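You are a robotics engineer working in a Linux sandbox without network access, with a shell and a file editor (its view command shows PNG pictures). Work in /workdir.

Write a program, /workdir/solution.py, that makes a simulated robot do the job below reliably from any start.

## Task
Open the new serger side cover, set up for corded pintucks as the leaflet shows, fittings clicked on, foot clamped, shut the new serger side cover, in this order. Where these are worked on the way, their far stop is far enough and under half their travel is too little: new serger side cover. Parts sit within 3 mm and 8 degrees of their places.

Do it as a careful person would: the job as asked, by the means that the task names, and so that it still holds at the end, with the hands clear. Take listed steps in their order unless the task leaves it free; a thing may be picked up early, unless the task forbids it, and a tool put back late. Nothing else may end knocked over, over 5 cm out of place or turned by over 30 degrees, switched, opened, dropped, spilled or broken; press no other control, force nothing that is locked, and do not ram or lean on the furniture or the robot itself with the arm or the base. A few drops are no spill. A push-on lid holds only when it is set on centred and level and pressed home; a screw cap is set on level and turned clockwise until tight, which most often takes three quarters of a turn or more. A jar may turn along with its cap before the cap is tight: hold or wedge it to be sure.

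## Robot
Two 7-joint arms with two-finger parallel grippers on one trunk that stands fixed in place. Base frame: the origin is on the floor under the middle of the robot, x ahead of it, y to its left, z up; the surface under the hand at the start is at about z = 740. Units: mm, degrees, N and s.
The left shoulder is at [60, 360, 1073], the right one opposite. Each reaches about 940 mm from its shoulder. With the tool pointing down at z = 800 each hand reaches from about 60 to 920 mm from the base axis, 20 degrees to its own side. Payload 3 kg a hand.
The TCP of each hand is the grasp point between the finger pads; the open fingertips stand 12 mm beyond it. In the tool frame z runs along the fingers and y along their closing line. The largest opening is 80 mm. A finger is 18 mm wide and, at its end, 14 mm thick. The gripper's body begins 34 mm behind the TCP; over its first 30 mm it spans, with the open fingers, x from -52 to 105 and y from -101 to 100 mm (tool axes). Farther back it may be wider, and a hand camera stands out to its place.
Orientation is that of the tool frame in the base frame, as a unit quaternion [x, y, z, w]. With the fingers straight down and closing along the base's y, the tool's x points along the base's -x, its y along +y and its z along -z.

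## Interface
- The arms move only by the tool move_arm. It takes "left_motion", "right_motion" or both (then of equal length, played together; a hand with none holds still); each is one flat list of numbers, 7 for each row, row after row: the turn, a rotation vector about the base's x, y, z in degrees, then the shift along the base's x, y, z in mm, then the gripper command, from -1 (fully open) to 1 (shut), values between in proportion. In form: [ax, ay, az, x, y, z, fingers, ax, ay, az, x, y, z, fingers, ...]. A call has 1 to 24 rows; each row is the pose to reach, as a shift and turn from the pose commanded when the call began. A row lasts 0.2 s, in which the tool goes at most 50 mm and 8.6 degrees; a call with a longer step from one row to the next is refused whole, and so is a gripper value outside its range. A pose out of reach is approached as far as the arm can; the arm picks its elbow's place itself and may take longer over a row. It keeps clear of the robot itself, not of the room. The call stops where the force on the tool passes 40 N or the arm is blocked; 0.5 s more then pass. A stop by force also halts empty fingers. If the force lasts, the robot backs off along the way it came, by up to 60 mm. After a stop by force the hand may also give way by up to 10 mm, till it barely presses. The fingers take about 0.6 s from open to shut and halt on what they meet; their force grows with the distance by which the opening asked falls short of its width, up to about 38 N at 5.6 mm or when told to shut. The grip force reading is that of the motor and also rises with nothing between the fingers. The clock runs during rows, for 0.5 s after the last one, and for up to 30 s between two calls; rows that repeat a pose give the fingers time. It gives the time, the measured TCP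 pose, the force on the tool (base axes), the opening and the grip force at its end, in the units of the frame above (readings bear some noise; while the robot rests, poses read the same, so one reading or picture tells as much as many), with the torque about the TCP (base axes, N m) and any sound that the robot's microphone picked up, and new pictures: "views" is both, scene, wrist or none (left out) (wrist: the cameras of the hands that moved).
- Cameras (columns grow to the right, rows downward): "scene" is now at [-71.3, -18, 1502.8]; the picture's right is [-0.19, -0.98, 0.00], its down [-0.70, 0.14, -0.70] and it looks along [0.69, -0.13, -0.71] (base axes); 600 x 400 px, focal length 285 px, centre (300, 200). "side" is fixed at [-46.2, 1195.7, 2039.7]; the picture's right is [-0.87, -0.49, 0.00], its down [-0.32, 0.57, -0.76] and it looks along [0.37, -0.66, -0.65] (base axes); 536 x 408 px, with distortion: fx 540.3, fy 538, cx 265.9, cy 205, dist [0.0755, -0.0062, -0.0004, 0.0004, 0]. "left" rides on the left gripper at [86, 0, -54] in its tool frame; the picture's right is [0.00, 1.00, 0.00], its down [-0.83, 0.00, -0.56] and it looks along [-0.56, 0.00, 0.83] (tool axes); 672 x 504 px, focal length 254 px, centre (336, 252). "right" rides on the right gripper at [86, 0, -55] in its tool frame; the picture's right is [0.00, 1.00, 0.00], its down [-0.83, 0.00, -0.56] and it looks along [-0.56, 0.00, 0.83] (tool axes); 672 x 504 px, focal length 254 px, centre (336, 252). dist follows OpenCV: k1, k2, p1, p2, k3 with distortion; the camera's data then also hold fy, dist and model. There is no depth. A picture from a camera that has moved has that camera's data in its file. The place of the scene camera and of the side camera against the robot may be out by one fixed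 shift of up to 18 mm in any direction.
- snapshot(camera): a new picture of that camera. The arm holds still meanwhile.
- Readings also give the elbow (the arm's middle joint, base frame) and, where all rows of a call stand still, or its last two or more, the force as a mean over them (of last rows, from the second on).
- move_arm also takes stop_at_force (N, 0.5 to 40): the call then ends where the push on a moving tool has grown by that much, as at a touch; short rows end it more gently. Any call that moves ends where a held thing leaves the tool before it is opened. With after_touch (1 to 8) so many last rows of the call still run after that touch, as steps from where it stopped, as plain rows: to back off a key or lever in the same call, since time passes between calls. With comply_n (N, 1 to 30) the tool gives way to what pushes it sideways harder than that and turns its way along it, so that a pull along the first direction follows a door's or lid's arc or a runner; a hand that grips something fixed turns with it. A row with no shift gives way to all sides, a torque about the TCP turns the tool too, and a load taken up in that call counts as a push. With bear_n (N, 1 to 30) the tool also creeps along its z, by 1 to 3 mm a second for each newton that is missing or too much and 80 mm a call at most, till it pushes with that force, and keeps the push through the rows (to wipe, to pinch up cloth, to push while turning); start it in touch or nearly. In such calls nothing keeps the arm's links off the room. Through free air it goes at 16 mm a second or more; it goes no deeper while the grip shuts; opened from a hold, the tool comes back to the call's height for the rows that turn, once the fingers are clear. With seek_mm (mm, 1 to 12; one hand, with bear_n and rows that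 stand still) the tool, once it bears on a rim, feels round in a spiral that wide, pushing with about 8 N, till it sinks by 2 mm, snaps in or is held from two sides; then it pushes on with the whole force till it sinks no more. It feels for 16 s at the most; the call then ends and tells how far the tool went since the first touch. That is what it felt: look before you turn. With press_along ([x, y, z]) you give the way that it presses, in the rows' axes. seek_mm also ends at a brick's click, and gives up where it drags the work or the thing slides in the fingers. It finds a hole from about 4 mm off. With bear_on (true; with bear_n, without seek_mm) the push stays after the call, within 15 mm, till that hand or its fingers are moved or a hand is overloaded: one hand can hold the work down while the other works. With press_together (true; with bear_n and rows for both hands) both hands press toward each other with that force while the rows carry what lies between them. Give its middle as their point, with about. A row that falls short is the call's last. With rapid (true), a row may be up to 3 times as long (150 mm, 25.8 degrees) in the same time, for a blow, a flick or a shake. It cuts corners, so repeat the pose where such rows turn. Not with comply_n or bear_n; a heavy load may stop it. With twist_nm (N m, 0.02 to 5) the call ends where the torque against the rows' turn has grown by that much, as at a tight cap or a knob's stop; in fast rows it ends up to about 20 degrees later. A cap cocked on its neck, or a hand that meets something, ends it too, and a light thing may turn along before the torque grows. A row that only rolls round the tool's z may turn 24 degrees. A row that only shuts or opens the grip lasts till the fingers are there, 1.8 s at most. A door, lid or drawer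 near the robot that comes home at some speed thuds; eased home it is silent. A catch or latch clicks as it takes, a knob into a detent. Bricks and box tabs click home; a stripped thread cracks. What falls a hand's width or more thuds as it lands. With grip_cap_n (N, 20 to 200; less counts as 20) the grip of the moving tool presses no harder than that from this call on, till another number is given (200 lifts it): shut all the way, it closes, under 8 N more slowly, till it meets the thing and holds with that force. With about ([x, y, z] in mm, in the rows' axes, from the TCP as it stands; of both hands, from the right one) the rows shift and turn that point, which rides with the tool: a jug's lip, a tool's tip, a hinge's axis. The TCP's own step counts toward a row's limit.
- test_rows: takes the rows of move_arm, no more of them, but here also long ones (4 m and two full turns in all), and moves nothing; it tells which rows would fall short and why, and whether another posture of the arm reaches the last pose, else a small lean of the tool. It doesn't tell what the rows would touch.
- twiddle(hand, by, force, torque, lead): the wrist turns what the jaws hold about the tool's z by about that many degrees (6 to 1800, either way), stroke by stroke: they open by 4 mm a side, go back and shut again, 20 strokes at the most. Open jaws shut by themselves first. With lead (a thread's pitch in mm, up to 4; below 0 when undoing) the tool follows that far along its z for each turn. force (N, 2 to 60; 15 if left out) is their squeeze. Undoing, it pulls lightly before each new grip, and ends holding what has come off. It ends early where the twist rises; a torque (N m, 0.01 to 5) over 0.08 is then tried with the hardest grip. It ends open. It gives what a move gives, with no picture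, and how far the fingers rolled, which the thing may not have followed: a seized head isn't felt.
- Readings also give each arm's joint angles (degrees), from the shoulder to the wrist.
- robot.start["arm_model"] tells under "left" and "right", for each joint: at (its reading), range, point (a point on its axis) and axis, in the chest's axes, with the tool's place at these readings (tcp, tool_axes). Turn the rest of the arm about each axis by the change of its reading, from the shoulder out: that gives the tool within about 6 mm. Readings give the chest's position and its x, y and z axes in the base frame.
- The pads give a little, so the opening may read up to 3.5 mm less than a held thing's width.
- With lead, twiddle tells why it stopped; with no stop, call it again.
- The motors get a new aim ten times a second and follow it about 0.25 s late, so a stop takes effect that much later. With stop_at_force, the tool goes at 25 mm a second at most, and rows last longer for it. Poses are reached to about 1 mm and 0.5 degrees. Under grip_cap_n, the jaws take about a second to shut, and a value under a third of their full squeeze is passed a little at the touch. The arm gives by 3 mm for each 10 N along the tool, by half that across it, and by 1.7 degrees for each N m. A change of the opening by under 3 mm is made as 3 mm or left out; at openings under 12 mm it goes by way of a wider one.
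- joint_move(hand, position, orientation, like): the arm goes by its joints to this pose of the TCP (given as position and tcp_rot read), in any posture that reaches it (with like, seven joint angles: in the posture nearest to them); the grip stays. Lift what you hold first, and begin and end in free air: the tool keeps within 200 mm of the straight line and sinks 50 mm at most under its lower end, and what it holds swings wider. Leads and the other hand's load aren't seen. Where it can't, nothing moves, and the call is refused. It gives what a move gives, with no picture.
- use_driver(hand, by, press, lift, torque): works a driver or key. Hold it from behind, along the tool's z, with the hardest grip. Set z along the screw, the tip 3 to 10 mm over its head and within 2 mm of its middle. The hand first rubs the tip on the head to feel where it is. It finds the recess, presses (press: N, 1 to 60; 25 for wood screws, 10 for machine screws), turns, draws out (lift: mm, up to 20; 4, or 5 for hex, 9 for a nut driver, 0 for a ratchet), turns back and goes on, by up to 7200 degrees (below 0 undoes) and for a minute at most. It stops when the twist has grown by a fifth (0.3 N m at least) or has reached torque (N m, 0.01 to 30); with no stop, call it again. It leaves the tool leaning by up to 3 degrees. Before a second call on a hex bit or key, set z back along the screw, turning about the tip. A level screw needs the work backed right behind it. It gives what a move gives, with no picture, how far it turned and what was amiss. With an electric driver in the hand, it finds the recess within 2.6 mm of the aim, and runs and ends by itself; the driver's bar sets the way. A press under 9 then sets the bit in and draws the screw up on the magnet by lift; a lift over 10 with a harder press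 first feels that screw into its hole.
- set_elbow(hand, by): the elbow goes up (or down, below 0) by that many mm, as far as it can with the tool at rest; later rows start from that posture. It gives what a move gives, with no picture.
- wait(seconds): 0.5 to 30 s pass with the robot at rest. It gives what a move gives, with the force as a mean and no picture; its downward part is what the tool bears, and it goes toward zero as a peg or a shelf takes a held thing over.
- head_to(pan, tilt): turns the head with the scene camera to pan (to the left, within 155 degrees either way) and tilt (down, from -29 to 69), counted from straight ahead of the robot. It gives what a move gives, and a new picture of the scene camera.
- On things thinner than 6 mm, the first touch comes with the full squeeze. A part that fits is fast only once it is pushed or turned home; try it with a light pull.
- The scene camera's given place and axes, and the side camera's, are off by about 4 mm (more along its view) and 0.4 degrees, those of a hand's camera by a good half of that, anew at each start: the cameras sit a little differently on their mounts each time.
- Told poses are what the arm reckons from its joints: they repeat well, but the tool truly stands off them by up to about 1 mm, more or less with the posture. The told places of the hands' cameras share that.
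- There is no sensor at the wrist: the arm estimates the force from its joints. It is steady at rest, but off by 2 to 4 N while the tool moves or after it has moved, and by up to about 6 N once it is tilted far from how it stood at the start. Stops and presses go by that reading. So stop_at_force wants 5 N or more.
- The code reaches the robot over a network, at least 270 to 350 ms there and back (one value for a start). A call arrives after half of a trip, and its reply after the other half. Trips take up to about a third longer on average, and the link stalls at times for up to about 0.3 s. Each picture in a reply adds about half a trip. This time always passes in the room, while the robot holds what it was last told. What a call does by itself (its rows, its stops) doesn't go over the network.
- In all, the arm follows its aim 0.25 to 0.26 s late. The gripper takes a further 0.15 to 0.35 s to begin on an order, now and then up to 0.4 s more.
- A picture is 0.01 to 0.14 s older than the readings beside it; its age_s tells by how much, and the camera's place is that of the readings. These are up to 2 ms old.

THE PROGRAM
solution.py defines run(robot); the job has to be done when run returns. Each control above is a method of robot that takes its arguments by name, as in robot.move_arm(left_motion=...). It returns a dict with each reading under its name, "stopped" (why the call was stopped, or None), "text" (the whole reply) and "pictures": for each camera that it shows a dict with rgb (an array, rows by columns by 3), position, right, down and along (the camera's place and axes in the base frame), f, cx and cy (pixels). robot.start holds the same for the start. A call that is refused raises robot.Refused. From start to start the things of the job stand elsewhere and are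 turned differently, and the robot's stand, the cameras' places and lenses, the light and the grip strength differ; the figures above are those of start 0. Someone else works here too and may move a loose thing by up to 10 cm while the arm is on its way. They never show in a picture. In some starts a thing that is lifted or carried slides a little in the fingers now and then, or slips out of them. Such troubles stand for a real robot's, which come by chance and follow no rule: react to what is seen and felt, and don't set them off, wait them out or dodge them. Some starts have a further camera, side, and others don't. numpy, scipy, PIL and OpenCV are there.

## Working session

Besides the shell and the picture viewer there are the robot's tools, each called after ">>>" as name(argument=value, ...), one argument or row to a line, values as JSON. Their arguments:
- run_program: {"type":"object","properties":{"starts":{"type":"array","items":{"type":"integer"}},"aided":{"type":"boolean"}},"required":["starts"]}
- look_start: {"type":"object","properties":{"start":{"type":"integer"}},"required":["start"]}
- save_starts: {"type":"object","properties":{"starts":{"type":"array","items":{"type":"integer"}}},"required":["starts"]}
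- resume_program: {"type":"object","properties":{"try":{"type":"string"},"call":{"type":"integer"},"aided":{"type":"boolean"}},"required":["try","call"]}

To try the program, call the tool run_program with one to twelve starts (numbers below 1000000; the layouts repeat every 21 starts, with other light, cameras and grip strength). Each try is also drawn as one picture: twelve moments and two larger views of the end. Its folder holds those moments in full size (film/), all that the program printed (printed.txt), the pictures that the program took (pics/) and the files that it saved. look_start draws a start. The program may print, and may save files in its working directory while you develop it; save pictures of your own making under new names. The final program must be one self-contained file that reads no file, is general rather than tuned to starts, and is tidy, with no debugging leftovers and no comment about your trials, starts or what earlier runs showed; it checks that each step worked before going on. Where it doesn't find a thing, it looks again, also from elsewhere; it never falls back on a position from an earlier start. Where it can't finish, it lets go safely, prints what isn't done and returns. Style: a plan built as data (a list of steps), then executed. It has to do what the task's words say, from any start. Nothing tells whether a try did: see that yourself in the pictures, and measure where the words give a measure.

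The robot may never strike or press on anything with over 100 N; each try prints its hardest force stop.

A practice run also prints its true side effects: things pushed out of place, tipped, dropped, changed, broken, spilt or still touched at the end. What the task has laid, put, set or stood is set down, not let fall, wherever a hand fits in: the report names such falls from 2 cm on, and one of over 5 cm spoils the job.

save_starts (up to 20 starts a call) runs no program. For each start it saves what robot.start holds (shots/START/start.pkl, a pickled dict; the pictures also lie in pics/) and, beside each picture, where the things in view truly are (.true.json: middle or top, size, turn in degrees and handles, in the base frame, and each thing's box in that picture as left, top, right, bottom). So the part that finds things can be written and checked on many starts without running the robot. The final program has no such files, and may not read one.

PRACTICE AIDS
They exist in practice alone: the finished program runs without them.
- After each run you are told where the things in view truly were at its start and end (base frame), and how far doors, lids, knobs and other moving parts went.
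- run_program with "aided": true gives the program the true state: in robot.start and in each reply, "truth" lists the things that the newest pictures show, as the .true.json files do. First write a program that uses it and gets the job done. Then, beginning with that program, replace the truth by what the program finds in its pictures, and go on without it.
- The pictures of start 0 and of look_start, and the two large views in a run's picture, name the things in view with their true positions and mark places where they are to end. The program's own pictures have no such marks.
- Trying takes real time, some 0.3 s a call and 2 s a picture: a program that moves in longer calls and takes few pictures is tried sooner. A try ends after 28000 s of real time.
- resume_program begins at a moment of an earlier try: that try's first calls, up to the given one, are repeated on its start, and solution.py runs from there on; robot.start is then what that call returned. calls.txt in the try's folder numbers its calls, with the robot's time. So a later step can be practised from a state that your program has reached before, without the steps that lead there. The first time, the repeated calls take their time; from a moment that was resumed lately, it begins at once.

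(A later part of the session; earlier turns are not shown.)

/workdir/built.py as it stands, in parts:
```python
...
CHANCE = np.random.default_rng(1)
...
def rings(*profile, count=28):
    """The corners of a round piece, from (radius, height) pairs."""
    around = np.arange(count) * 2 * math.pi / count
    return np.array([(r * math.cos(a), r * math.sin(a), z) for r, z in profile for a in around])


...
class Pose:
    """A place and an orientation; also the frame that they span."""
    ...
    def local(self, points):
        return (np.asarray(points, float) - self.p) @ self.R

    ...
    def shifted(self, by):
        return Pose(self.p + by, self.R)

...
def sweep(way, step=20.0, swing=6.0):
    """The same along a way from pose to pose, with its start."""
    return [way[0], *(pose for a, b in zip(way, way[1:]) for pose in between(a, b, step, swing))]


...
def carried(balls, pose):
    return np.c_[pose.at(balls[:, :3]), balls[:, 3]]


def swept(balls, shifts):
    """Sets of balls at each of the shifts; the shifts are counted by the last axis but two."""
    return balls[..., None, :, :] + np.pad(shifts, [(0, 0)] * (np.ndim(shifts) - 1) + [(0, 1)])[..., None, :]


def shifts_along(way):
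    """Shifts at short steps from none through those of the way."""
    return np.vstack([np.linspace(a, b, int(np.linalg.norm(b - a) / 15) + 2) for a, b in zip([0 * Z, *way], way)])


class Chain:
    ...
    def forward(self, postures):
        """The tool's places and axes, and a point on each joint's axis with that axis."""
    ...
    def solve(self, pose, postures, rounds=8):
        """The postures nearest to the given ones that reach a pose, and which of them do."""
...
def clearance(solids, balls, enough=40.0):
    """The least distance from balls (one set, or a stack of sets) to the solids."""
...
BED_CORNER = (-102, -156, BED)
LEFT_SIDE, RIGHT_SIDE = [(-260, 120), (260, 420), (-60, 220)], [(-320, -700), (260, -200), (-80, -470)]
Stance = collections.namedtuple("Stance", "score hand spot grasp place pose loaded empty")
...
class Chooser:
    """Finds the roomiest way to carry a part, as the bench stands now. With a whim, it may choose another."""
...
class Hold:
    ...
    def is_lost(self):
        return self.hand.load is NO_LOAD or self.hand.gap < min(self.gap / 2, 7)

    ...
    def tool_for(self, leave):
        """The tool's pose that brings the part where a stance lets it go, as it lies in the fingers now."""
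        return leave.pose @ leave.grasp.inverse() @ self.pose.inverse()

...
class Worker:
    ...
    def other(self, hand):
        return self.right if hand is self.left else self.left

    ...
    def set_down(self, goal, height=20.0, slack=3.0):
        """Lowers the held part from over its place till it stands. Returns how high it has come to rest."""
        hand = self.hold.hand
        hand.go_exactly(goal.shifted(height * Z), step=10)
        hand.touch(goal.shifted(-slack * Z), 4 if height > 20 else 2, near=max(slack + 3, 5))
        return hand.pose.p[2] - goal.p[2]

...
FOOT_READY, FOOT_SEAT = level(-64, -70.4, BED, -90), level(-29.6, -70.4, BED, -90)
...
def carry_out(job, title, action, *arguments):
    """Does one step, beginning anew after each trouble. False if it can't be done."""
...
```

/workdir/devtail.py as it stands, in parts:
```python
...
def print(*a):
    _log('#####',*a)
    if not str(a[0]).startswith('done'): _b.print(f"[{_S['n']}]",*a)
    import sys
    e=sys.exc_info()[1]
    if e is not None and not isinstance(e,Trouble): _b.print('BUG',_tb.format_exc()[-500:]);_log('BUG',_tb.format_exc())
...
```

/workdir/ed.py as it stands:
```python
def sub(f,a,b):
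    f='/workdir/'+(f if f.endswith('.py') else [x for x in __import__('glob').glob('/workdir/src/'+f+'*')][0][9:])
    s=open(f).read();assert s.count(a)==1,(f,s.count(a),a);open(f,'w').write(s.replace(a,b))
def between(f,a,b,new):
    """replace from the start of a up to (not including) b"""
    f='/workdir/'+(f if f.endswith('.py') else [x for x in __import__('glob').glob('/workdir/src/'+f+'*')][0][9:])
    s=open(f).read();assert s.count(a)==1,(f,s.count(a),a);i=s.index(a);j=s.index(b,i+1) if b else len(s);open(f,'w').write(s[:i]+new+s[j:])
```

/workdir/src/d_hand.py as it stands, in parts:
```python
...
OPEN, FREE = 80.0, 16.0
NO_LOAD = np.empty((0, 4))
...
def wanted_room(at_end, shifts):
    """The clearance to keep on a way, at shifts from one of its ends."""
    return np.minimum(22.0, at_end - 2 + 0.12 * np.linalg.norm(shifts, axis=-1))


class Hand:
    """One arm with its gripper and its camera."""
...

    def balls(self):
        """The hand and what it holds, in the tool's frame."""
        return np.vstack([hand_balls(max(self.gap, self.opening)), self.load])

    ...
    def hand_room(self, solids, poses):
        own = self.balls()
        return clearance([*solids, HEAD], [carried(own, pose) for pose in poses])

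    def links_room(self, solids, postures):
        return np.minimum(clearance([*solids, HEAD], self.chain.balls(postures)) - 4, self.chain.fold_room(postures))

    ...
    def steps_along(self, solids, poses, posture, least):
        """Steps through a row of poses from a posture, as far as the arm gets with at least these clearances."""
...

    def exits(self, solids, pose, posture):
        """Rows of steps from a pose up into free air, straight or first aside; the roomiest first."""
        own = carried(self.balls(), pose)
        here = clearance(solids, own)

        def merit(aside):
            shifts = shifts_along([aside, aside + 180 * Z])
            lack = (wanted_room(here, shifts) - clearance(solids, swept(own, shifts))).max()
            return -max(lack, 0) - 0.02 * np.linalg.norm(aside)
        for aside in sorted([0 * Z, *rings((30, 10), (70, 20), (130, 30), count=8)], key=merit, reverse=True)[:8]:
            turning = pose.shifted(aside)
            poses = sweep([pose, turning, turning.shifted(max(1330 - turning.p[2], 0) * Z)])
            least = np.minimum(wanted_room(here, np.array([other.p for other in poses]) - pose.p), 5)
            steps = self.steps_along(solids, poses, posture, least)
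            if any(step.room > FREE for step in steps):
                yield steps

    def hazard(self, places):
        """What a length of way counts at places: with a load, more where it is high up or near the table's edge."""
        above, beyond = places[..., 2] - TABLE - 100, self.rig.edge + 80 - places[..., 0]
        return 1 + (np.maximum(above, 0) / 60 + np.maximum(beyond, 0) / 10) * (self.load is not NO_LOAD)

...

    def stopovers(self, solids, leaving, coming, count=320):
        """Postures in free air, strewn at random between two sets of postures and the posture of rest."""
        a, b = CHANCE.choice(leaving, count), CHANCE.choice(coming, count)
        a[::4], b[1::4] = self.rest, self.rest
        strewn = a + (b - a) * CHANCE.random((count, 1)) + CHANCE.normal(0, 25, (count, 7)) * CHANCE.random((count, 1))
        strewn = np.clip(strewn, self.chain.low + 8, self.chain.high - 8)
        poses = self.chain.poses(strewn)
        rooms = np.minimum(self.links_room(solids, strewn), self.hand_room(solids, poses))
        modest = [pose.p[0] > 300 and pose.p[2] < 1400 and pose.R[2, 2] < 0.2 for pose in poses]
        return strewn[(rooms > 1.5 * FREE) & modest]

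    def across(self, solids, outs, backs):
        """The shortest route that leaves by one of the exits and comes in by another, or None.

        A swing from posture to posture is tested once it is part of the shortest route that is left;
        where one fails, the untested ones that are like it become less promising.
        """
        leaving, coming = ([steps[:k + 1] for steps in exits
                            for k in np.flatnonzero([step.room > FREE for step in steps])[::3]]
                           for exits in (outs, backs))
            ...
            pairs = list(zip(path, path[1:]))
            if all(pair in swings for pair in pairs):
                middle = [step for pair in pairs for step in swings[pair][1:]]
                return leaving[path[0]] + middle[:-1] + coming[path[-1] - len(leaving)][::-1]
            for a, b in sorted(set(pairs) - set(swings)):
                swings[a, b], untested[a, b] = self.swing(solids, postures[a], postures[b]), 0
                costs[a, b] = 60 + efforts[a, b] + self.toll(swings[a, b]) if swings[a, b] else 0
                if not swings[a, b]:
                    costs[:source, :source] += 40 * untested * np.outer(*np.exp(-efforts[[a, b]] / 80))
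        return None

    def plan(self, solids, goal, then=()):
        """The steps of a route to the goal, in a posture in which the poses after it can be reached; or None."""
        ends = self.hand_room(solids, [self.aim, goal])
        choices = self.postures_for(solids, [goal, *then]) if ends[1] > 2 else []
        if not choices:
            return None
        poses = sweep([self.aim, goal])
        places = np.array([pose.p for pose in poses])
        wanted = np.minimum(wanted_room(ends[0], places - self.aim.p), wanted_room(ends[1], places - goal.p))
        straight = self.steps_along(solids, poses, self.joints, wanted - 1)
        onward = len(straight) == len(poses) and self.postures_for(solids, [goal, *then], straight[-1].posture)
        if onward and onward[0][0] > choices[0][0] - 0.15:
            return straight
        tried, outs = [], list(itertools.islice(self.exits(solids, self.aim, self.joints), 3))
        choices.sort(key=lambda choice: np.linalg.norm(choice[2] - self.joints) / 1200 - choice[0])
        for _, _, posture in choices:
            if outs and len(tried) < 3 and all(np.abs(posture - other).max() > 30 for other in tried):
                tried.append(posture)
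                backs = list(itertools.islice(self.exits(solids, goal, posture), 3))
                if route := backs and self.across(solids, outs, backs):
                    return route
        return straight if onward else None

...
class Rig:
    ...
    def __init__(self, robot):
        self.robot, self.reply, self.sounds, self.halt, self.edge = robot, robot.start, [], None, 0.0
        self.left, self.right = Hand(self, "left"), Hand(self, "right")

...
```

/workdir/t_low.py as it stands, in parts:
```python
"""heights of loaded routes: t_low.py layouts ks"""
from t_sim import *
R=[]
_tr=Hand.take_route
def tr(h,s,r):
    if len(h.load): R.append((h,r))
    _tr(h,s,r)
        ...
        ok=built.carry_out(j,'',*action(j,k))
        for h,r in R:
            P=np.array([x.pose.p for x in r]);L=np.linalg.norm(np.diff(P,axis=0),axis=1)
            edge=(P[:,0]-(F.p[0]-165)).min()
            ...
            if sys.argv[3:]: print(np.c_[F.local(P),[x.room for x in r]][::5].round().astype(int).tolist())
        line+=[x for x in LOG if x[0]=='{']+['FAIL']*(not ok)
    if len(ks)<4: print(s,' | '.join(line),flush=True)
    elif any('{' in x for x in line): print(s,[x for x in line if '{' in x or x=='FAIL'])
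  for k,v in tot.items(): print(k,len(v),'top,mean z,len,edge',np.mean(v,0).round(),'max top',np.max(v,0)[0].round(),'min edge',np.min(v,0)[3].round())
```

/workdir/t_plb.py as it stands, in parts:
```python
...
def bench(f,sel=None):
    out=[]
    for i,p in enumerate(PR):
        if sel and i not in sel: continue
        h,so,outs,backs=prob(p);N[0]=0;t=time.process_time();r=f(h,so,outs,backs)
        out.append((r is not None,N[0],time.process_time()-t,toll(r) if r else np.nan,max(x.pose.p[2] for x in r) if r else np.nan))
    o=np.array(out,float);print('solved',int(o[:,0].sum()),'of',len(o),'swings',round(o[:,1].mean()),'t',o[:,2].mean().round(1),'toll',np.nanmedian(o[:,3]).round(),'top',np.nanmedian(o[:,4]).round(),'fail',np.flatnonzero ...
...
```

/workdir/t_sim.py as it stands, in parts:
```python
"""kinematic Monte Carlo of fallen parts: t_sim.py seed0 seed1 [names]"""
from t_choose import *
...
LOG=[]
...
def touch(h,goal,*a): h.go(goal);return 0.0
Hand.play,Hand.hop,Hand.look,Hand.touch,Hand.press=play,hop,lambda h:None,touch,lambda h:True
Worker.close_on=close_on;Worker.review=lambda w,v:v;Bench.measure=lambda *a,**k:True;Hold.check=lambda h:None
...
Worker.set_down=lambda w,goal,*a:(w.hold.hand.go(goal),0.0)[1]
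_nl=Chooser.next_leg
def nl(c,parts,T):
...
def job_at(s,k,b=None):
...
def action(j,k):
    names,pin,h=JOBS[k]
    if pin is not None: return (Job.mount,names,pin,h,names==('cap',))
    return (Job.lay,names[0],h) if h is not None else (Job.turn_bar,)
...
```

```bash
cd /workdir; J=/tmp/bash_jobs.1000/b476516ffce5; cat $J/rc 2>/dev/null; cat $J/stdout; cat $J/stderr | tail -5; ps aux | grep t_low | head; grep -c "def hazard" src/d_hand.py
```

```text
0
0 ["{the cap hasn't snapped on}", "{the cap hasn't snapped on}", "{the cap hasn't snapped on}", "{the cap hasn't snapped on}", "{the cap hasn't snapped on}", "{the cap hasn't snapped on}", "{the cap hasn't snapped on}", "{the cap hasn't snapped on}", "{the cap hasn't snapped on}", "{the cap hasn't snapped on}", "{the cap hasn't snapped on}", "{the cap hasn't snapped on}", 'FAIL', "{'NoneType' object has no attribute}", "{'NoneType' object has no attribute}", "{'NoneType' object has no attribute}", "{'NoneType' object has no attribute}", "{'NoneType' object has no attribute}", "{'NoneType' object has no attribute}", "{'NoneType' object has no attribute}", "{'NoneType' object has no attribute}", "{'NoneType' object has no attribute}", "{'NoneType' object has no attribute}", "{'NoneType' object has no attribute}", "{'NoneType' object has no attribute}", 'FAIL']
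2 ["{the cap hasn't snapped on}", "{the cap hasn't snapped on}", "{the cap hasn't snapped on}", "{the cap hasn't snapped on}", "{the cap hasn't snapped on}", "{the cap hasn't snapped on}", "{the cap hasn't snapped on}", "{the cap hasn't snapped on}", "{the cap hasn't snapped on}", "{the cap hasn't snapped on}", "{the cap hasn't snapped on}", "{the cap hasn't snapped on}", 'FAIL', "{'NoneType' object has no attribute}", "{'NoneType' object has no attribute}", "{'NoneType' object has no attribute}", "{'NoneType' object has no attribute}", "{'NoneType' object has no attribute}", "{'NoneType' object has no attribute}", "{'NoneType' object has no attribute}", "{'NoneType' object has no attribute}", "{'NoneType' object has no attribute}", "{'NoneType' object has no attribute}", "{'NoneType' object has no attribute}", "{'NoneType' object has no attribute}", 'FAIL']
4 ["{the cap hasn't snapped on}", "{the cap hasn't snapped on}", "{the cap hasn't snapped on}", "{the cap hasn't snapped on}", "{the cap hasn't snapped on}", "{the cap hasn't snapped on}", "{the cap hasn't snapped on}", "{the cap hasn't snapped on}", "{the cap hasn't snapped on}", "{the cap hasn't snapped on}", "{the cap hasn't snapped on}", "{the cap hasn't snapped on}", 'FAIL', "{'NoneType' object has no attribute}", "{'NoneType' object has no attribute}", "{'NoneType' object has no attribute}", "{'NoneType' object has no attribute}", "{'NoneType' object has no attribute}", "{'NoneType' object has no attribute}", "{'NoneType' object has no attribute}", "{'NoneType' object has no attribute}", "{'NoneType' object has no attribute}", "{'NoneType' object has no attribute}", "{'NoneType' object has no attribute}", "{'NoneType' object has no attribute}", 'FAIL']
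6 ["{the cap hasn't snapped on}", "{the cap hasn't snapped on}", "{the cap hasn't snapped on}", "{the cap hasn't snapped on}", "{the cap hasn't snapped on}", "{the cap hasn't snapped on}", "{the cap hasn't snapped on}", "{the cap hasn't snapped on}", "{the cap hasn't snapped on}", "{the cap hasn't snapped on}", "{the cap hasn't snapped on}", "{the cap hasn't snapped on}", 'FAIL', "{'NoneType' object has no attribute}", "{'NoneType' object has no attribute}", "{'NoneType' object has no attribute}", "{'NoneType' object has no attribute}", "{'NoneType' object has no attribute}", "{'NoneType' object has no attribute}", "{'NoneType' object has no attribute}", "{'NoneType' object has no attribute}", "{'NoneType' object has no attribute}", "{'NoneType' object has no attribute}", "{'NoneType' object has no attribute}", "{'NoneType' object has no attribute}", 'FAIL']
8 ["{the cap hasn't snapped on}", "{the cap hasn't snapped on}", "{the cap hasn't snapped on}", "{the cap hasn't snapped on}", "{the cap hasn't snapped on}", "{the cap hasn't snapped on}", "{the cap hasn't snapped on}", "{the cap hasn't snapped on}", "{the cap hasn't snapped on}", "{the cap hasn't snapped on}", "{the cap hasn't snapped on}", "{the cap hasn't snapped on}", 'FAIL', "{'NoneType' object has no attribute}", "{'NoneType' object has no attribute}", "{'NoneType' object has no attribute}", '{there is no place to put the bar d}', '{there is no place to put the bar d}', '{there is no place to put the bar d}', '{there is no place to put the bar d}', '{there is no place to put the bar d}', '{there is no place to put the bar d}', '{there is no place to put the bar d}', '{there is no place to put the bar d}', '{there is no place to put the bar d}', 'FAIL']
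10 ["{the cap hasn't snapped on}", "{the cap hasn't snapped on}", "{the cap hasn't snapped on}", "{the cap hasn't snapped on}", "{the cap hasn't snapped on}", "{the cap hasn't snapped on}", "{the cap hasn't snapped on}", "{the cap hasn't snapped on}", "{the cap hasn't snapped on}", "{the cap hasn't snapped on}", "{the cap hasn't snapped on}", "{the cap hasn't snapped on}", 'FAIL', "{'NoneType' object has no attribute}", "{'NoneType' object has no attribute}", "{'NoneType' object has no attribute}", "{'NoneType' object has no attribute}", "{'NoneType' object has no attribute}", "{'NoneType' object has no attribute}", "{'NoneType' object has no attribute}", "{'NoneType' object has no attribute}", "{'NoneType' object has no attribute}", "{'NoneType' object has no attribute}", "{'NoneType' object has no attribute}", "{'NoneType' object has no attribute}", 'FAIL']
12 ["{the cap hasn't snapped on}", "{the cap hasn't snapped on}", "{the cap hasn't snapped on}", "{the cap hasn't snapped on}", "{the cap hasn't snapped on}", "{the cap hasn't snapped on}", "{the cap hasn't snapped on}", "{the cap hasn't snapped on}", "{the cap hasn't snapped on}", "{the cap hasn't snapped on}", "{the cap hasn't snapped on}", "{the cap hasn't snapped on}", 'FAIL', "{'NoneType' object has no attribute}", "{'NoneType' object has no attribute}", "{'NoneType' object has no attribute}", "{'NoneType' object has no attribute}", "{'NoneType' object has no attribute}", "{'NoneType' object has no attribute}", "{'NoneType' object has no attribute}", "{'NoneType' object has no attribute}", "{'NoneType' object has no attribute}", "{'NoneType' object has no attribute}", "{'NoneType' object has no attribute}", "{'NoneType' object has no attribute}", 'FAIL']
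14 ["{the cap hasn't snapped on}", "{the cap hasn't snapped on}", "{the cap hasn't snapped on}", "{the cap hasn't snapped on}", "{the cap hasn't snapped on}", "{the cap hasn't snapped on}", "{the cap hasn't snapped on}", "{the cap hasn't snapped on}", "{the cap hasn't snapped on}", "{the cap hasn't snapped on}", "{the cap hasn't snapped on}", "{the cap hasn't snapped on}", 'FAIL', "{'NoneType' object has no attribute}", "{'NoneType' object has no attribute}", "{'NoneType' object has no attribute}", "{'NoneType' object has no attribute}", "{'NoneType' object has no attribute}", "{'NoneType' object has no attribute}", "{'NoneType' object has no attribute}", "{'NoneType' object has no attribute}", "{'NoneType' object has no attribute}", "{'NoneType' object has no attribute}", "{'NoneType' object has no attribute}", "{'NoneType' object has no attribute}", 'FAIL']
16 ["{the cap hasn't snapped on}", "{the cap hasn't snapped on}", "{the cap hasn't snapped on}", "{the cap hasn't snapped on}", "{the cap hasn't snapped on}", "{the cap hasn't snapped on}", "{the cap hasn't snapped on}", "{the cap hasn't snapped on}", "{the cap hasn't snapped on}", "{the cap hasn't snapped on}", "{the cap hasn't snapped on}", "{the cap hasn't snapped on}", 'FAIL', "{'NoneType' object has no attribute}", "{'NoneType' object has no attribute}", "{'NoneType' object has no attribute}", "{'NoneType' object has no attribute}", "{'NoneType' object has no attribute}", "{'NoneType' object has no attribute}", "{'NoneType' object has no attribute}", "{'NoneType' object has no attribute}", "{'NoneType' object has no attribute}", "{'NoneType' object has no attribute}", "{'NoneType' object has no attribute}", "{'NoneType' object has no attribute}", 'FAIL']
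18 ["{the cap hasn't snapped on}", "{the cap hasn't snapped on}", "{the cap hasn't snapped on}", "{the cap hasn't snapped on}", "{the cap hasn't snapped on}", "{the cap hasn't snapped on}", "{the cap hasn't snapped on}", "{the cap hasn't snapped on}", "{the cap hasn't snapped on}", "{the cap hasn't snapped on}", "{the cap hasn't snapped on}", "{the cap hasn't snapped on}", 'FAIL', "{'NoneType' object has no attribute}", "{'NoneType' object has no attribute}", "{'NoneType' object has no attribute}", "{'NoneType' object has no attribute}", "{'NoneType' object has no attribute}", "{'NoneType' object has no attribute}", "{'NoneType' object has no attribute}", "{'NoneType' object has no attribute}", "{'NoneType' object has no attribute}", "{'NoneType' object has no attribute}", "{'NoneType' object has no attribute}", "{'NoneType' object has no attribute}", 'FAIL']
20 ["{the cap hasn't snapped on}", "{the cap hasn't snapped on}", "{the cap hasn't snapped on}", "{the cap hasn't snapped on}", "{the cap hasn't snapped on}", "{the cap hasn't snapped on}", "{the cap hasn't snapped on}", "{the cap hasn't snapped on}", "{the cap hasn't snapped on}", "{the cap hasn't snapped on}", "{the cap hasn't snapped on}", "{the cap hasn't snapped on}", 'FAIL', "{'NoneType' object has no attribute}", "{'NoneType' object has no attribute}", "{'NoneType' object has no attribute}", "{'NoneType' object has no attribute}", "{'NoneType' object has no attribute}", "{'NoneType' object has no attribute}", "{'NoneType' object has no attribute}", "{'NoneType' object has no attribute}", "{'NoneType' object has no attribute}", "{'NoneType' object has no attribute}", "{'NoneType' object has no attribute}", "{'NoneType' object has no attribute}", 'FAIL']
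2 11 top,mean z,len,edge [1179. 1089.  753.  242.] max top 1357.0 min edge 193.0
3 11 top,mean z,len,edge [1213. 1110.  768.  207.] max top 1311.0 min edge 138.0
4 12 top,mean z,len,edge [1118. 1050.  479.  218.] max top 1218.0 min edge 134.0
5 11 top,mean z,len,edge [1220. 1141.  705.  339.] max top 1398.0 min edge 145.0
6 11 top,mean z,len,edge [1241. 1157.  793.  274.] max top 1310.0 min edge 35.0
7 11 top,mean z,len,edge [1155. 1106.  383.  295.] max top 1271.0 min edge 134.0
8 11 top,mean z,len,edge [1088. 1039.  364.  146.] max top 1151.0 min edge 41.0
9 132 top,mean z,len,edge [1039.   nan   27.  316.] max top 1079.0 min edge 36.0
10 347 top,mean z,len,edge [1208.   nan  419.  316.] max top 1492.0 min edge -88.0
0 0l top968 len684 e14 | 1l top1056 len813 e74
2 0l top1038 len838 e64 | 1l top1013 len850 e43
4 0l top990 len544 e48 | 1l top1112 len743 e76
6 0l top921 len481 e29 | 1l top1053 len775 e56
8 0l top1085 len801 e93 | 1l top1131 len885 e45
10 0l top982 len604 e68 | 1l top1112 len849 e77
12 0l top921 len481 e50 | 1l top1067 len747 e77
14 0l top1053 len728 e96 | 0l top892 len156 e99 | 1l top1237 len998 e77
16 0l top931 len671 e40 | 1l top1020 len960 e45
18 0l top937 len528 e11 | {out of reach} | 1l top1128 len855 e77
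20 0l top979 len502 e36 | 1l top1060 len700 e32
0 12 top,mean z,len,edge [975. 908. 585.  54.] max top 1085.0 min edge 11.0
1 11 top,mean z,len,edge [1090.  982.  834.   62.] max top 1237.0 min edge 32.0
  line.append(f"{k}{h.side[0]} top{P[:,2].max():.0f} len{L.sum():.0f} e{edge:.0f}");tot[k].append((P[:,2].max(),(P[1:,2]*L).sum()/L.sum(),L.sum(),edge))

real	1m23.991s
user	1m23.385s
sys	0m0.471s
agent    19065  0.0  0.0   4320  2640 ?        S    15:13   0:00 grep t_low
1
```

```bash
cd /workdir && export OMP_NUM_THREADS=1 && python - <<'E'
from ed import *
sub('t_sim.py',"touch,lambda h:True","touch,lambda h:h.rig.sounds.append('heard: snap') or True")
sub('t_sim.py',"_nl=Chooser.next_leg","Worker.into_mast=lambda w,l:w.set_down(w.hold.tool_for(l))\n_nl=Chooser.next_leg")
sub('t_low.py',"line+=[x for x in LOG if x[0]=='{']","line+=sorted({x for x in LOG if x[0]=='{'})")
sub('t_low.py',"        for h,r in R:\n","        for h,r in R[:2]:\n")
E
cat > t_tmp.py <<'E'
from t_low import *
_ac=Hand.across
def ac(h,solids,outs,backs):
    r=_ac(h,solids,outs,backs)
    if len(h.load):
        F=J.bench.serger
        for name,ex in (('out',outs),('back',backs)):
            for st in ex:
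                k=[i for i,x in enumerate(st) if x.room>FREE][0]
                print(name,F.local(st[0].pose.p).round(),'first free',F.local(st[k].pose.p).round(),'last',F.local(st[-1].pose.p).round(),st[k].posture.round())
        if r: print(np.c_[F.local([x.pose.p for x in r]),[x.room for x in r]][::8].round().astype(int).tolist())
    return r
Hand.across=ac
for s in (10,4):
    J=j=job_at(s,1);j.parts['foot'].pose=j.bench.serger@FOOT_READY;LOG.clear()
    built.carry_out(j,'',*action(j,1));print(LOG)
E
python t_tmp.py
```

```text
out [153. 215. 819.] first free [153. 215. 819.] last [ 153.  215. 1330.] [  28.   22.  -23.  133.   61.   46. -142.]
out [153. 215. 819.] first free [153. 215. 819.] last [ 181.  205. 1330.] [  28.   22.  -23.  133.   61.   46. -142.]
out [153. 215. 819.] first free [153. 215. 819.] last [ 180.  228. 1330.] [  28.   22.  -23.  133.   61.   46. -142.]
back [-115. -119.  885.] first free [-121. -106.  890.] last [-127.  -92. 1330.] [ 63.  18. -10. 130. -62.  14.  91.]
back [-115. -119.  885.] first free [-129. -114.  890.] last [-143. -109. 1330.] [ 64.  19. -10. 129. -61.  15.  91.]
back [-115. -119.  885.] first free [-128. -126.  890.] last [-142. -132. 1330.] [ 63.  20.  -9. 127. -59.  15.  89.]
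[[153, 215, 819, 40], [125, 211, 822, 40], [100, 209, 827, 40], [80, 209, 833, 40], [65, 210, 839, 40], [53, 209, 846, 40], [43, 207, 855, 40], [36, 202, 864, 40], [30, 194, 874, 40], [23, 183, 885, 40], [-3, 196, 919, 40], [-21, 183, 961, 40], [-39, 81, 1006, 40], [-81, -5, 1034, 33], [-101, -48, 1015, 39], [-122, -84, 998, 40], [-121, -106, 890, 17]]
['L30(12,11)']
out [ 65. 207. 819.] first free [ 65. 207. 819.] last [  65.  207. 1330.] [  41.   16.  -30.  144.   59.   45. -150.]
out [ 65. 207. 819.] first free [ 65. 207. 819.] last [  93.  196. 1330.] [  41.   16.  -30.  144.   59.   45. -150.]
out [ 65. 207. 819.] first free [ 65. 207. 819.] last [  92.  219. 1330.] [  41.   16.  -30.  144.   59.   45. -150.]
back [-115. -119.  885.] first free [-121. -106.  890.] last [-127.  -92. 1330.] [ 63.  18. -10. 130. -62.  14.  91.]
back [-115. -119.  885.] first free [-129. -114.  890.] last [-143. -109. 1330.] [ 63.  19.  -9. 129. -61.  15.  90.]
back [-115. -119.  885.] first free [-128. -126.  890.] last [-142. -132. 1330.] [ 63.  20.  -8. 127. -59.  15.  89.]
[[65, 207, 819, 40], [57, 194, 828, 40], [49, 184, 838, 40], [41, 175, 848, 40], [35, 167, 859, 40], [30, 161, 869, 40], [26, 156, 881, 40], [24, 153, 892, 40], [22, 150, 904, 40], [19, 133, 943, 27], [14, 113, 997, 32], [1, 93, 1047, 40], [-21, 75, 1074, 40], [-51, 16, 1065, 40], [-79, -33, 1032, 26], [-107, -71, 980, 27], [-127, -92, 895, 22]]
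['L30(12,11)']
```

```bash
cd /workdir && export OMP_NUM_THREADS=1 && cat > e_tmp.py <<'E'
from ed import *
between('d_','    def stopovers(self','    def across(self','''    def stopovers(self, solids, leaving, coming, count=320):
        """Postures in free air, strewn between two sets of postures and that of rest; with a load, also low ones."""
        a, b = CHANCE.choice(leaving, count), CHANCE.choice(coming, count)
        a[::4], b[1::4] = self.rest, self.rest
        strewn = a + (b - a) * CHANCE.random((count, 1)) + CHANCE.normal(0, 25, (count, 7)) * CHANCE.random((count, 1))
        if self.load is not NO_LOAD:
            (start, end), _, *_ = self.chain.forward(np.array([leaving[0], coming[0]]))
            places = start + (end - start) * CHANCE.random((count, 1)) + CHANCE.normal(0, (90, 90, 30), (count, 3))
            like = leaving[0] + (coming[0] - leaving[0]) * np.clip(CHANCE.uniform(-1, 2, (count, 1)), 0, 1)
            low, there = self.chain.solve(Pose(places + 40 * Z, self.chain.forward(like)[1]), like)
            strewn = np.vstack([strewn, low[there]])
        strewn = np.clip(strewn, self.chain.low + 8, self.chain.high - 8)
        poses = self.chain.poses(strewn)
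        rooms = np.minimum(self.links_room(solids, strewn), self.hand_room(solids, poses))
        modest = [pose.p[0] > 300 and pose.p[2] < 1400 and pose.R[2, 2] < 0.2 for pose in poses]
        return strewn[(rooms > 1.5 * FREE) & modest]

''')
sub('t_low.py','''_tr=Hand.take_route''','''_pl=Hand.plan;TT=[0]
def pl(h,*a):
    t=time.process_time();r=_pl(h,*a);TT[0]=time.process_time()-t;return r
Hand.plan=pl
_tr=Hand.take_route''')
sub('t_low.py','R.append((h,r))','R.append((h,r,TT[0]))')
sub('t_low.py','for h,r in R[:2]','for h,r,tt in R[:2]')
sub('t_low.py','e{edge:.0f}")','e{edge:.0f} {tt:.1f}s")')
sub('t_low.py','L.sum(),edge))','L.sum(),edge,tt))')
sub('t_low.py',"'min edge',np.min(v,0)[3].round()","'min edge',np.min(v,0)[3].round(),'max t',np.max(v,0)[4].round()")
E
python e_tmp.py; time python t_low.py "range(0,21,2)" "[0,1]" 2>&1 | cut -c1-200
```

```text
/workdir/t_low.py:25: RuntimeWarning: invalid value encountered in scalar divide
  line.append(f"{k}{h.side[0]} top{P[:,2].max():.0f} len{L.sum():.0f} e{edge:.0f} {tt:.1f}s");tot[k].append((P[:,2].max(),(P[1:,2]*L).sum()/L.sum(),L.sum(),edge,tt))
0 0l top1098 len886 e61 4.3s | 0l top894 len0 e117 0.0s | {the left hand finds no way} | 1l top994 len645 e44 4.3s
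2 0l top940 len713 e47 7.9s | 1l top968 len666 e50 2.1s
4 0l top922 len511 e62 2.2s | 1l top1112 len1031 e76 6.7s
6 0l top948 len458 e36 1.7s | 1l top994 len613 e40 5.8s
8 0l top1099 len743 e50 3.7s | 1l top909 len508 e33 1.4s
10 0l top952 len595 e24 2.6s | 1l top994 len679 e52 10.1s
12 0l top901 len426 e63 1.5s | 1l top1112 len880 e77 5.3s
14 0l top1109 len758 e96 3.2s | 0l top892 len156 e99 1.1s | 1l top911 len440 e0 2.2s
16 0l top939 len702 e-11 5.6s | 1l top1002 len689 e48 2.4s
18 0l top1020 len752 e61 4.1s | {out of reach} | 1l top902 len517 e15 2.5s
20 0l top979 len502 e25 2.2s | 1l top994 len655 e36 3.4s
0 13 top,mean z,len,edge [977.  nan 554.  56.   3.] max top 1109.0 min edge -11.0 max t 8.0
1 11 top,mean z,len,edge [990. 911. 666.  43.   4.] max top 1112.0 min edge 0.0 max t 10.0
real	2m11.353s
user	2m10.654s
sys	0m0.358s
```

```bash
cd /workdir && export OMP_NUM_THREADS=1 && cat > e_tmp.py <<'E'
from ed import *
sub('d_','modest = [pose.p[0] > 300 and','modest = [pose.p[0] > self.rig.edge + 50 and')
sub('d_','robot.start, [], None, 0.0','robot.start, [], None, 250.0')
sub('d_','costs[:source, :source] += 40 * untested * np.outer(','costs[:source, :source] += 28 * hazards * untested * np.outer(')
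sub('d_','np.maximum(beyond, 0) / 10','np.maximum(beyond, 0) / 7')
sub('t_low.py','(P[1:,2]*L).sum()/L.sum()','(P[1:,2]*L).sum()/(L.sum()+1e-9)')
E
python e_tmp.py; (python t_low.py "range(1,21,2)" "[0,1]" > /tmp/low_b.txt 2>&1 &) ; time python t_low.py "range(0,21,2)" "[0,1]" 2>&1 | cut -c1-200; sleep 5; cut -c1-200 /tmp/low_b.txt
```

```text
0 0l top1122 len949 e73 3.8s | 1l top934 len676 e63 14.0s
2 0l top893 len602 e67 1.5s | 1l top1058 len929 e77 4.1s
4 0l top914 len431 e58 2.6s | 1l top819 len175 e18 0.0s | 1l top783 len0 e18 0.0s | {the left hand finds no way}
6 0l top979 len550 e45 2.4s | 1l top1172 len1000 e77 10.4s
8 0l top1113 len902 e93 4.5s | 1l top819 len267 e15 4.9s | 1l top783 len0 e15 0.5s | {out of reach} | {the left hand finds no way}
10 0l top857 len298 e24 1.6s | 0l top779 len0 e24 0.0s | {the left hand finds no way} | 1l top1066 len1175 e77 11.6s
12 0l top938 len491 e53 2.4s | 1l top994 len630 e54 4.6s
14 0l top1100 len986 e95 4.1s | 0l top892 len156 e99 1.1s | 1l top1210 len1155 e77 4.3s
16 0l top1051 len853 e72 5.5s | 1l top969 len638 e54 4.1s
18 0l top1000 len663 e70 2.3s | 0l top894 len0 e117 0.0s | {out of reach} | {the left hand finds no way} | 1l top1211 len949 e77 3.6s
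20 0l top930 len548 e56 2.1s | 1l top1172 len917 e77 10.9s
0 14 top,mean z,len,edge [962. 777. 531.  67.   2.] max top 1122.0 min edge 24.0 max t 6.0
1 13 top,mean z,len,edge [999. 794. 655.  54.   6.] max top 1211.0 min edge 15.0 max t 14.0
1 0l top924 len470 e72 3.1s | 1l top920 len591 e50 18.3s
3 0l top818 len304 e17 1.8s | 0l top779 len0 e17 0.0s | {the left hand finds no way} | 1l top1117 len1105 e67 3.5s
5 0l top1158 len1059 e93 4.8s | 1l top1099 len1703 e70 3.6s
7 0l top1038 len799 e41 5.8s | 1l top1115 len1074 e77 12.4s
9 0l top1108 len860 e63 2.6s | {out of reach} | 1l top1128 len891 e68 9.4s
11 0l top949 len684 e34 2.3s | 1l top1053 len860 e71 5.2s
13 0l top1038 len796 e60 4.2s | 1l top1053 len903 e77 4.9s
15 0l top1144 len982 e71 8.9s | {out of reach} | 1l top1126 len1043 e77 4.1s
17 0l top1185 len1171 e112 9.7s | 1l top1053 len713 e74 9.4s
19 0l top908 len454 e54 4.6s | 1l top819 len186 e17 0.0s | 1l top783 len0 e17 0.0s | {the left hand finds no way}
0 11 top,mean z,len,edge [1004.  856.  689.   58.    4.] max top 1185.0 min edge 17.0 max t 10.0
1 11 top,mean z,len,edge [1024.  857.  824.   60.    6.] max top 1128.0 min edge 17.0 max t 18.0
real	3m42.172s
user	3m39.779s
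sys	0m0.450s
```

```bash
cd /workdir && export OMP_NUM_THREADS=1 && cat > e_tmp.py <<'E'
from ed import *
between('d_','        if self.load is not NO_LOAD:\n            (start','        strewn = np.clip(strewn','')
sub('d_','"""Postures in free air, strewn between two sets of postures and that of rest; with a load, also low ones."""','"""Postures in free air, strewn at random between two sets of postures and the posture of rest."""')
sub('d_','costs[:source, :source] += 28 * hazards * untested * np.outer(','costs[:source, :source] += 40 * untested * np.outer(')
sub('d_','modest = [pose.p[0] > self.rig.edge + 50 and','modest = [pose.p[0] > 300 and')
sub('d_','np.maximum(beyond, 0) / 7','np.maximum(beyond, 0) / 10')
between('d_','    def exits(self','    def hazard(self','''    def exits(self, solids, pose, posture, toward):
        """Rows of steps from a pose up into free air, straight or first aside; with a load, also far toward a point."""
        own = carried(self.balls(), pose)
        here = clearance(solids, own)

        def merit(aside):
            shifts = shifts_along([aside, aside + 180 * Z])
            lack = (wanted_room(here, shifts) - clearance(solids, swept(own, shifts))).max()
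            return -max(lack, 0) - 0.02 * np.linalg.norm(aside)

        def rows(asides):
            for aside in asides:
                turning = pose.shifted(aside)
                poses = sweep([pose, turning, turning.shifted(max(1330 - turning.p[2], 0) * Z)])
                least = np.minimum(wanted_room(here, np.array([other.p for other in poses]) - pose.p), 5)
                steps = self.steps_along(solids, poses, posture, least)
                if any(step.room > FREE for step in steps) and len(steps) > len(sweep([pose, turning])) / 2:
                    yield steps
        near = sorted([0 * Z, *rings((30, 10), (70, 20), (130, 30), count=8)], key=merit, reverse=True)[:8]
        far = sorted(rings((280, 30), count=36), key=lambda by: np.linalg.norm(pose.p + by - toward))[:12]
        far = sorted(far, key=merit, reverse=True)[:3] if self.load is not NO_LOAD else []
        return [*itertools.islice(rows(near), 3), *itertools.islice(rows(far), 1)]

''')
sub('d_','list(itertools.islice(self.exits(solids, self.aim, self.joints), 3))','self.exits(solids, self.aim, self.joints, goal.p)')
sub('d_','list(itertools.islice(self.exits(solids, goal, posture), 3))','self.exits(solids, goal, posture, self.aim.p)')
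sub('i_','(260, 420), (-60, 220)]','(260, 420), (0, 220)]')
E
python e_tmp.py; (timeout 280 python t_low.py "range(1,21,2)" "[0,1]" > /tmp/low_b.txt 2>&1 &) ; timeout 280 python t_low.py "range(0,21,2)" "[0,1]" 2>&1 | cut -c1-200; sleep 8; cut -c1-200 /tmp/low_b.txt
```

```text
0 0l top897 len503 e42 1.9s | 1l top953 len581 e62 1.6s
2 0l top899 len532 e66 1.3s | 1l top903 len570 e69 1.3s
4 0l top897 len524 e8 2.2s | 1l top903 len502 e38 1.7s
6 0l top905 len431 e40 1.2s | 1l top903 len419 e41 1.6s
8 0l top1085 len801 e93 3.0s | 1l top906 len557 e36 1.3s
10 0l top987 len750 e34 4.8s | 1l top903 len569 e41 1.7s
12 0l top921 len427 e41 1.6s | 1l top909 len540 e22 2.1s
14 0l top918 len635 e41 1.8s | 0l top892 len156 e99 1.2s | 1l top1052 len750 e77 2.2s
16 0l top931 len647 e40 3.3s | 1l top913 len1110 e37 2.9s
18 0l top937 len528 e11 1.8s | {out of reach} | 1l top1128 len894 e77 2.4s
20 0l top1127 len836 e92 3.9s | 1l top954 len501 e60 1.6s
0 12 top,mean z,len,edge [950. 894. 564.  51.   2.] max top 1127.0 min edge 8.0 max t 5.0
1 11 top,mean z,len,edge [948. 891. 636.  51.   2.] max top 1128.0 min edge 22.0 max t 3.0
1 0l top897 len497 e48 1.8s | 1l top915 len767 e41 2.2s
3 0l top1111 len717 e74 3.9s | 1l top1127 len921 e77 3.3s
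5 0l top1052 len786 e102 2.0s | 1l top917 len590 e54 1.4s
7 0l top897 len543 e48 1.3s | 1l top897 len632 e52 1.7s
9 0l top890 len517 e19 1.4s | {out of reach} | 1l top903 len524 e40 1.4s
11 0l top1038 len745 e74 3.6s | 1l top907 len584 e28 1.6s
13 0l top897 len652 e48 1.7s | 1l top903 len595 e41 1.3s
15 0l top1098 len876 e102 3.8s | 1l top903 len545 e21 1.5s
17 0l top897 len537 e36 1.3s | 1l top903 len558 e41 1.8s
19 0l top931 len820 e58 4.2s | 1l top909 len472 e22 2.0s
0 10 top,mean z,len,edge [971. 910. 669.  61.   2.] max top 1111.0 min edge 19.0 max t 4.0
1 10 top,mean z,len,edge [928. 884. 619.  42.   2.] max top 1127.0 min edge 21.0 max t 3.0
```

```bash
cd /workdir && export OMP_NUM_THREADS=1 && cat > e_tmp.py <<'E'
from ed import *
between('d_','        far = sorted(rings((280','        return [*itertools.islice(rows(near)','''        far = sorted(rings((280, 30), count=36), key=lambda by: np.linalg.norm(pose.p + by - toward))
        far = sorted(far[:12 * self.is_loaded()], key=lambda by: self.hazard(pose.p + by) - merit(by))[:3]
''')
sub('d_','''(self.load is not NO_LOAD)''','self.is_loaded()')
sub('d_','''    def balls(self):
        """The hand and what''','''    def is_loaded(self):
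        return self.load is not NO_LOAD

    def balls(self):
        """The hand and what''')
sub('j_','return self.hand.load is NO_LOAD or','return not self.hand.is_loaded() or')
E
python e_tmp.py; (timeout 500 python t_low.py "range(0,21,2)" "list(range(2,11))" > /tmp/low_b.txt 2>&1 &) ; timeout 500 python t_low.py "range(0,21)" "[0,1]" 2>&1 | cut -c1-200 | tail -23; sleep 120; cut -c1-200 /tmp/low_b.txt
```

```text
0 0l top897 len503 e42 1.7s | 1l top953 len600 e62 1.8s
1 0l top899 len635 e48 1.9s | 1l top903 len616 e41 1.4s
2 0l top899 len532 e66 1.2s | 1l top903 len594 e69 1.2s
3 0l top1051 len648 e84 3.3s | 1l top897 len696 e23 2.0s
4 0l top921 len479 e30 1.5s | 1l top897 len453 e59 1.4s
5 0l top1111 len801 e93 2.4s | 1l top1130 len1078 e77 2.9s
6 0l top905 len431 e40 1.3s | 1l top930 len542 e22 2.1s
7 0l top979 len687 e12 2.9s | 1l top899 len558 e66 1.4s
8 0l top1111 len968 e93 3.6s | 1l top906 len557 e36 1.2s
9 0l top1156 len1250 e112 3.4s | {out of reach} | 1l top897 len520 e42 1.2s
10 0l top945 len580 e58 2.2s | 1l top909 len560 e22 1.8s
11 0l top942 len611 e48 2.1s | 1l top935 len568 e21 2.0s
12 0l top1054 len793 e74 4.3s | 1l top923 len623 e22 2.6s
13 0l top897 len652 e48 1.7s | 1l top903 len525 e41 1.4s
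14 0l top1040 len692 e41 1.7s | 0l top892 len156 e99 1.2s | 1l top903 len419 e38 1.4s
15 0l top1081 len777 e102 4.2s | 1l top903 len495 e69 1.2s
16 0l top957 len626 e20 2.5s | 1l top1079 len1056 e31 3.0s
17 0l top897 len537 e36 1.3s | 1l top903 len609 e41 1.8s
18 0l top1104 len1077 e98 3.3s | {out of reach} | 1l top1020 len672 e66 1.5s
19 0l top1052 len799 e44 4.9s | 1l top909 len465 e22 2.0s
20 0l top897 len394 e45 2.0s | 1l top917 len458 e60 1.5s
0 22 top,mean z,len,edge [986. 912. 665.  61.   2.] max top 1156.0 min edge 12.0 max t 5.0
1 21 top,mean z,len,edge [934. 886. 603.  44.   2.] max top 1130.0 min edge 21.0 max t 3.0
```

```bash
cd /workdir; export OMP_NUM_THREADS=1; cut -c1-200 /tmp/low_b.txt; pgrep -f t_low.py; sed -n '/def exits/,/def swing/p' src/d_hand.py; grep -n "front" src/*.py | cut -c1-150; python t_lint.py
```

```text
    def exits(self, solids, pose, posture, toward):
        """Rows of steps from a pose up into free air, straight or first aside; with a load, also far toward a point."""
        own = carried(self.balls(), pose)
        here = clearance(solids, own)

        def merit(aside):
            shifts = shifts_along([aside, aside + 180 * Z])
            lack = (wanted_room(here, shifts) - clearance(solids, swept(own, shifts))).max()
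            return -max(lack, 0) - 0.02 * np.linalg.norm(aside)

        def rows(asides):
            for aside in asides:
                turning = pose.shifted(aside)
                poses = sweep([pose, turning, turning.shifted(max(1330 - turning.p[2], 0) * Z)])
                least = np.minimum(wanted_room(here, np.array([other.p for other in poses]) - pose.p), 5)
                steps = self.steps_along(solids, poses, posture, least)
                if any(step.room > FREE for step in steps) and len(steps) > len(sweep([pose, turning])) / 2:
                    yield steps
        near = sorted([0 * Z, *rings((30, 10), (70, 20), (130, 30), count=8)], key=merit, reverse=True)[:8]
        far = sorted(rings((280, 30), count=36), key=lambda by: np.linalg.norm(pose.p + by - toward))
        far = sorted(far[:12 * self.is_loaded()], key=lambda by: self.hazard(pose.p + by) - merit(by))[:3]
        return [*itertools.islice(rows(near), 3), *itertools.islice(rows(far), 1)]

    def hazard(self, places):
        """What a length of way counts at places: with a load, more where it is high up or near the table's edge."""
        above, beyond = places[..., 2] - TABLE - 100, self.rig.edge + 80 - places[..., 0]
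        return 1 + (np.maximum(above, 0) / 60 + np.maximum(beyond, 0) / 10) * self.is_loaded()

    def toll(self, steps):
        """The length of a way; stretches close to things count for more."""
        places, rooms = np.array([step.pose.p for step in steps]), np.array([step.room for step in steps])
        return np.linalg.norm(np.diff(places, axis=0), axis=1) @ (self.hazard(places) + np.maximum(1.5 - rooms / 25, 0))[1:]

    def swing(self, solids, start, end):
src/g_parts.py:32:    "cover front": Block((-122, -58, 0), (-80, 0, 96)),
src/h_bench.py:85:        self.clutter, self.bare, self.front = [], None, REACH[0][0]
src/h_bench.py:138:        """From its red label, with its front turned any way toward the robot."""
src/h_bench.py:162:        kind, upright, centre, places = part.kind, [np.eye(3)], places.mean(0), places[places[:, 0] > self.front]
src/h_bench.py:312:        self.front = cells[table][:, 0].min() - 20
src/k_job.py:283:    ("put the cord reel on the front pin", Job.mount, ["reel"], 3, DECK),
unused []
d_ 184 124 return np.linalg.norm(np.diff(places, axis=0), axis=1) @ (se
d_ 220 121 costs, untested = np.pad(60 + efforts + hazards * distance_m
```

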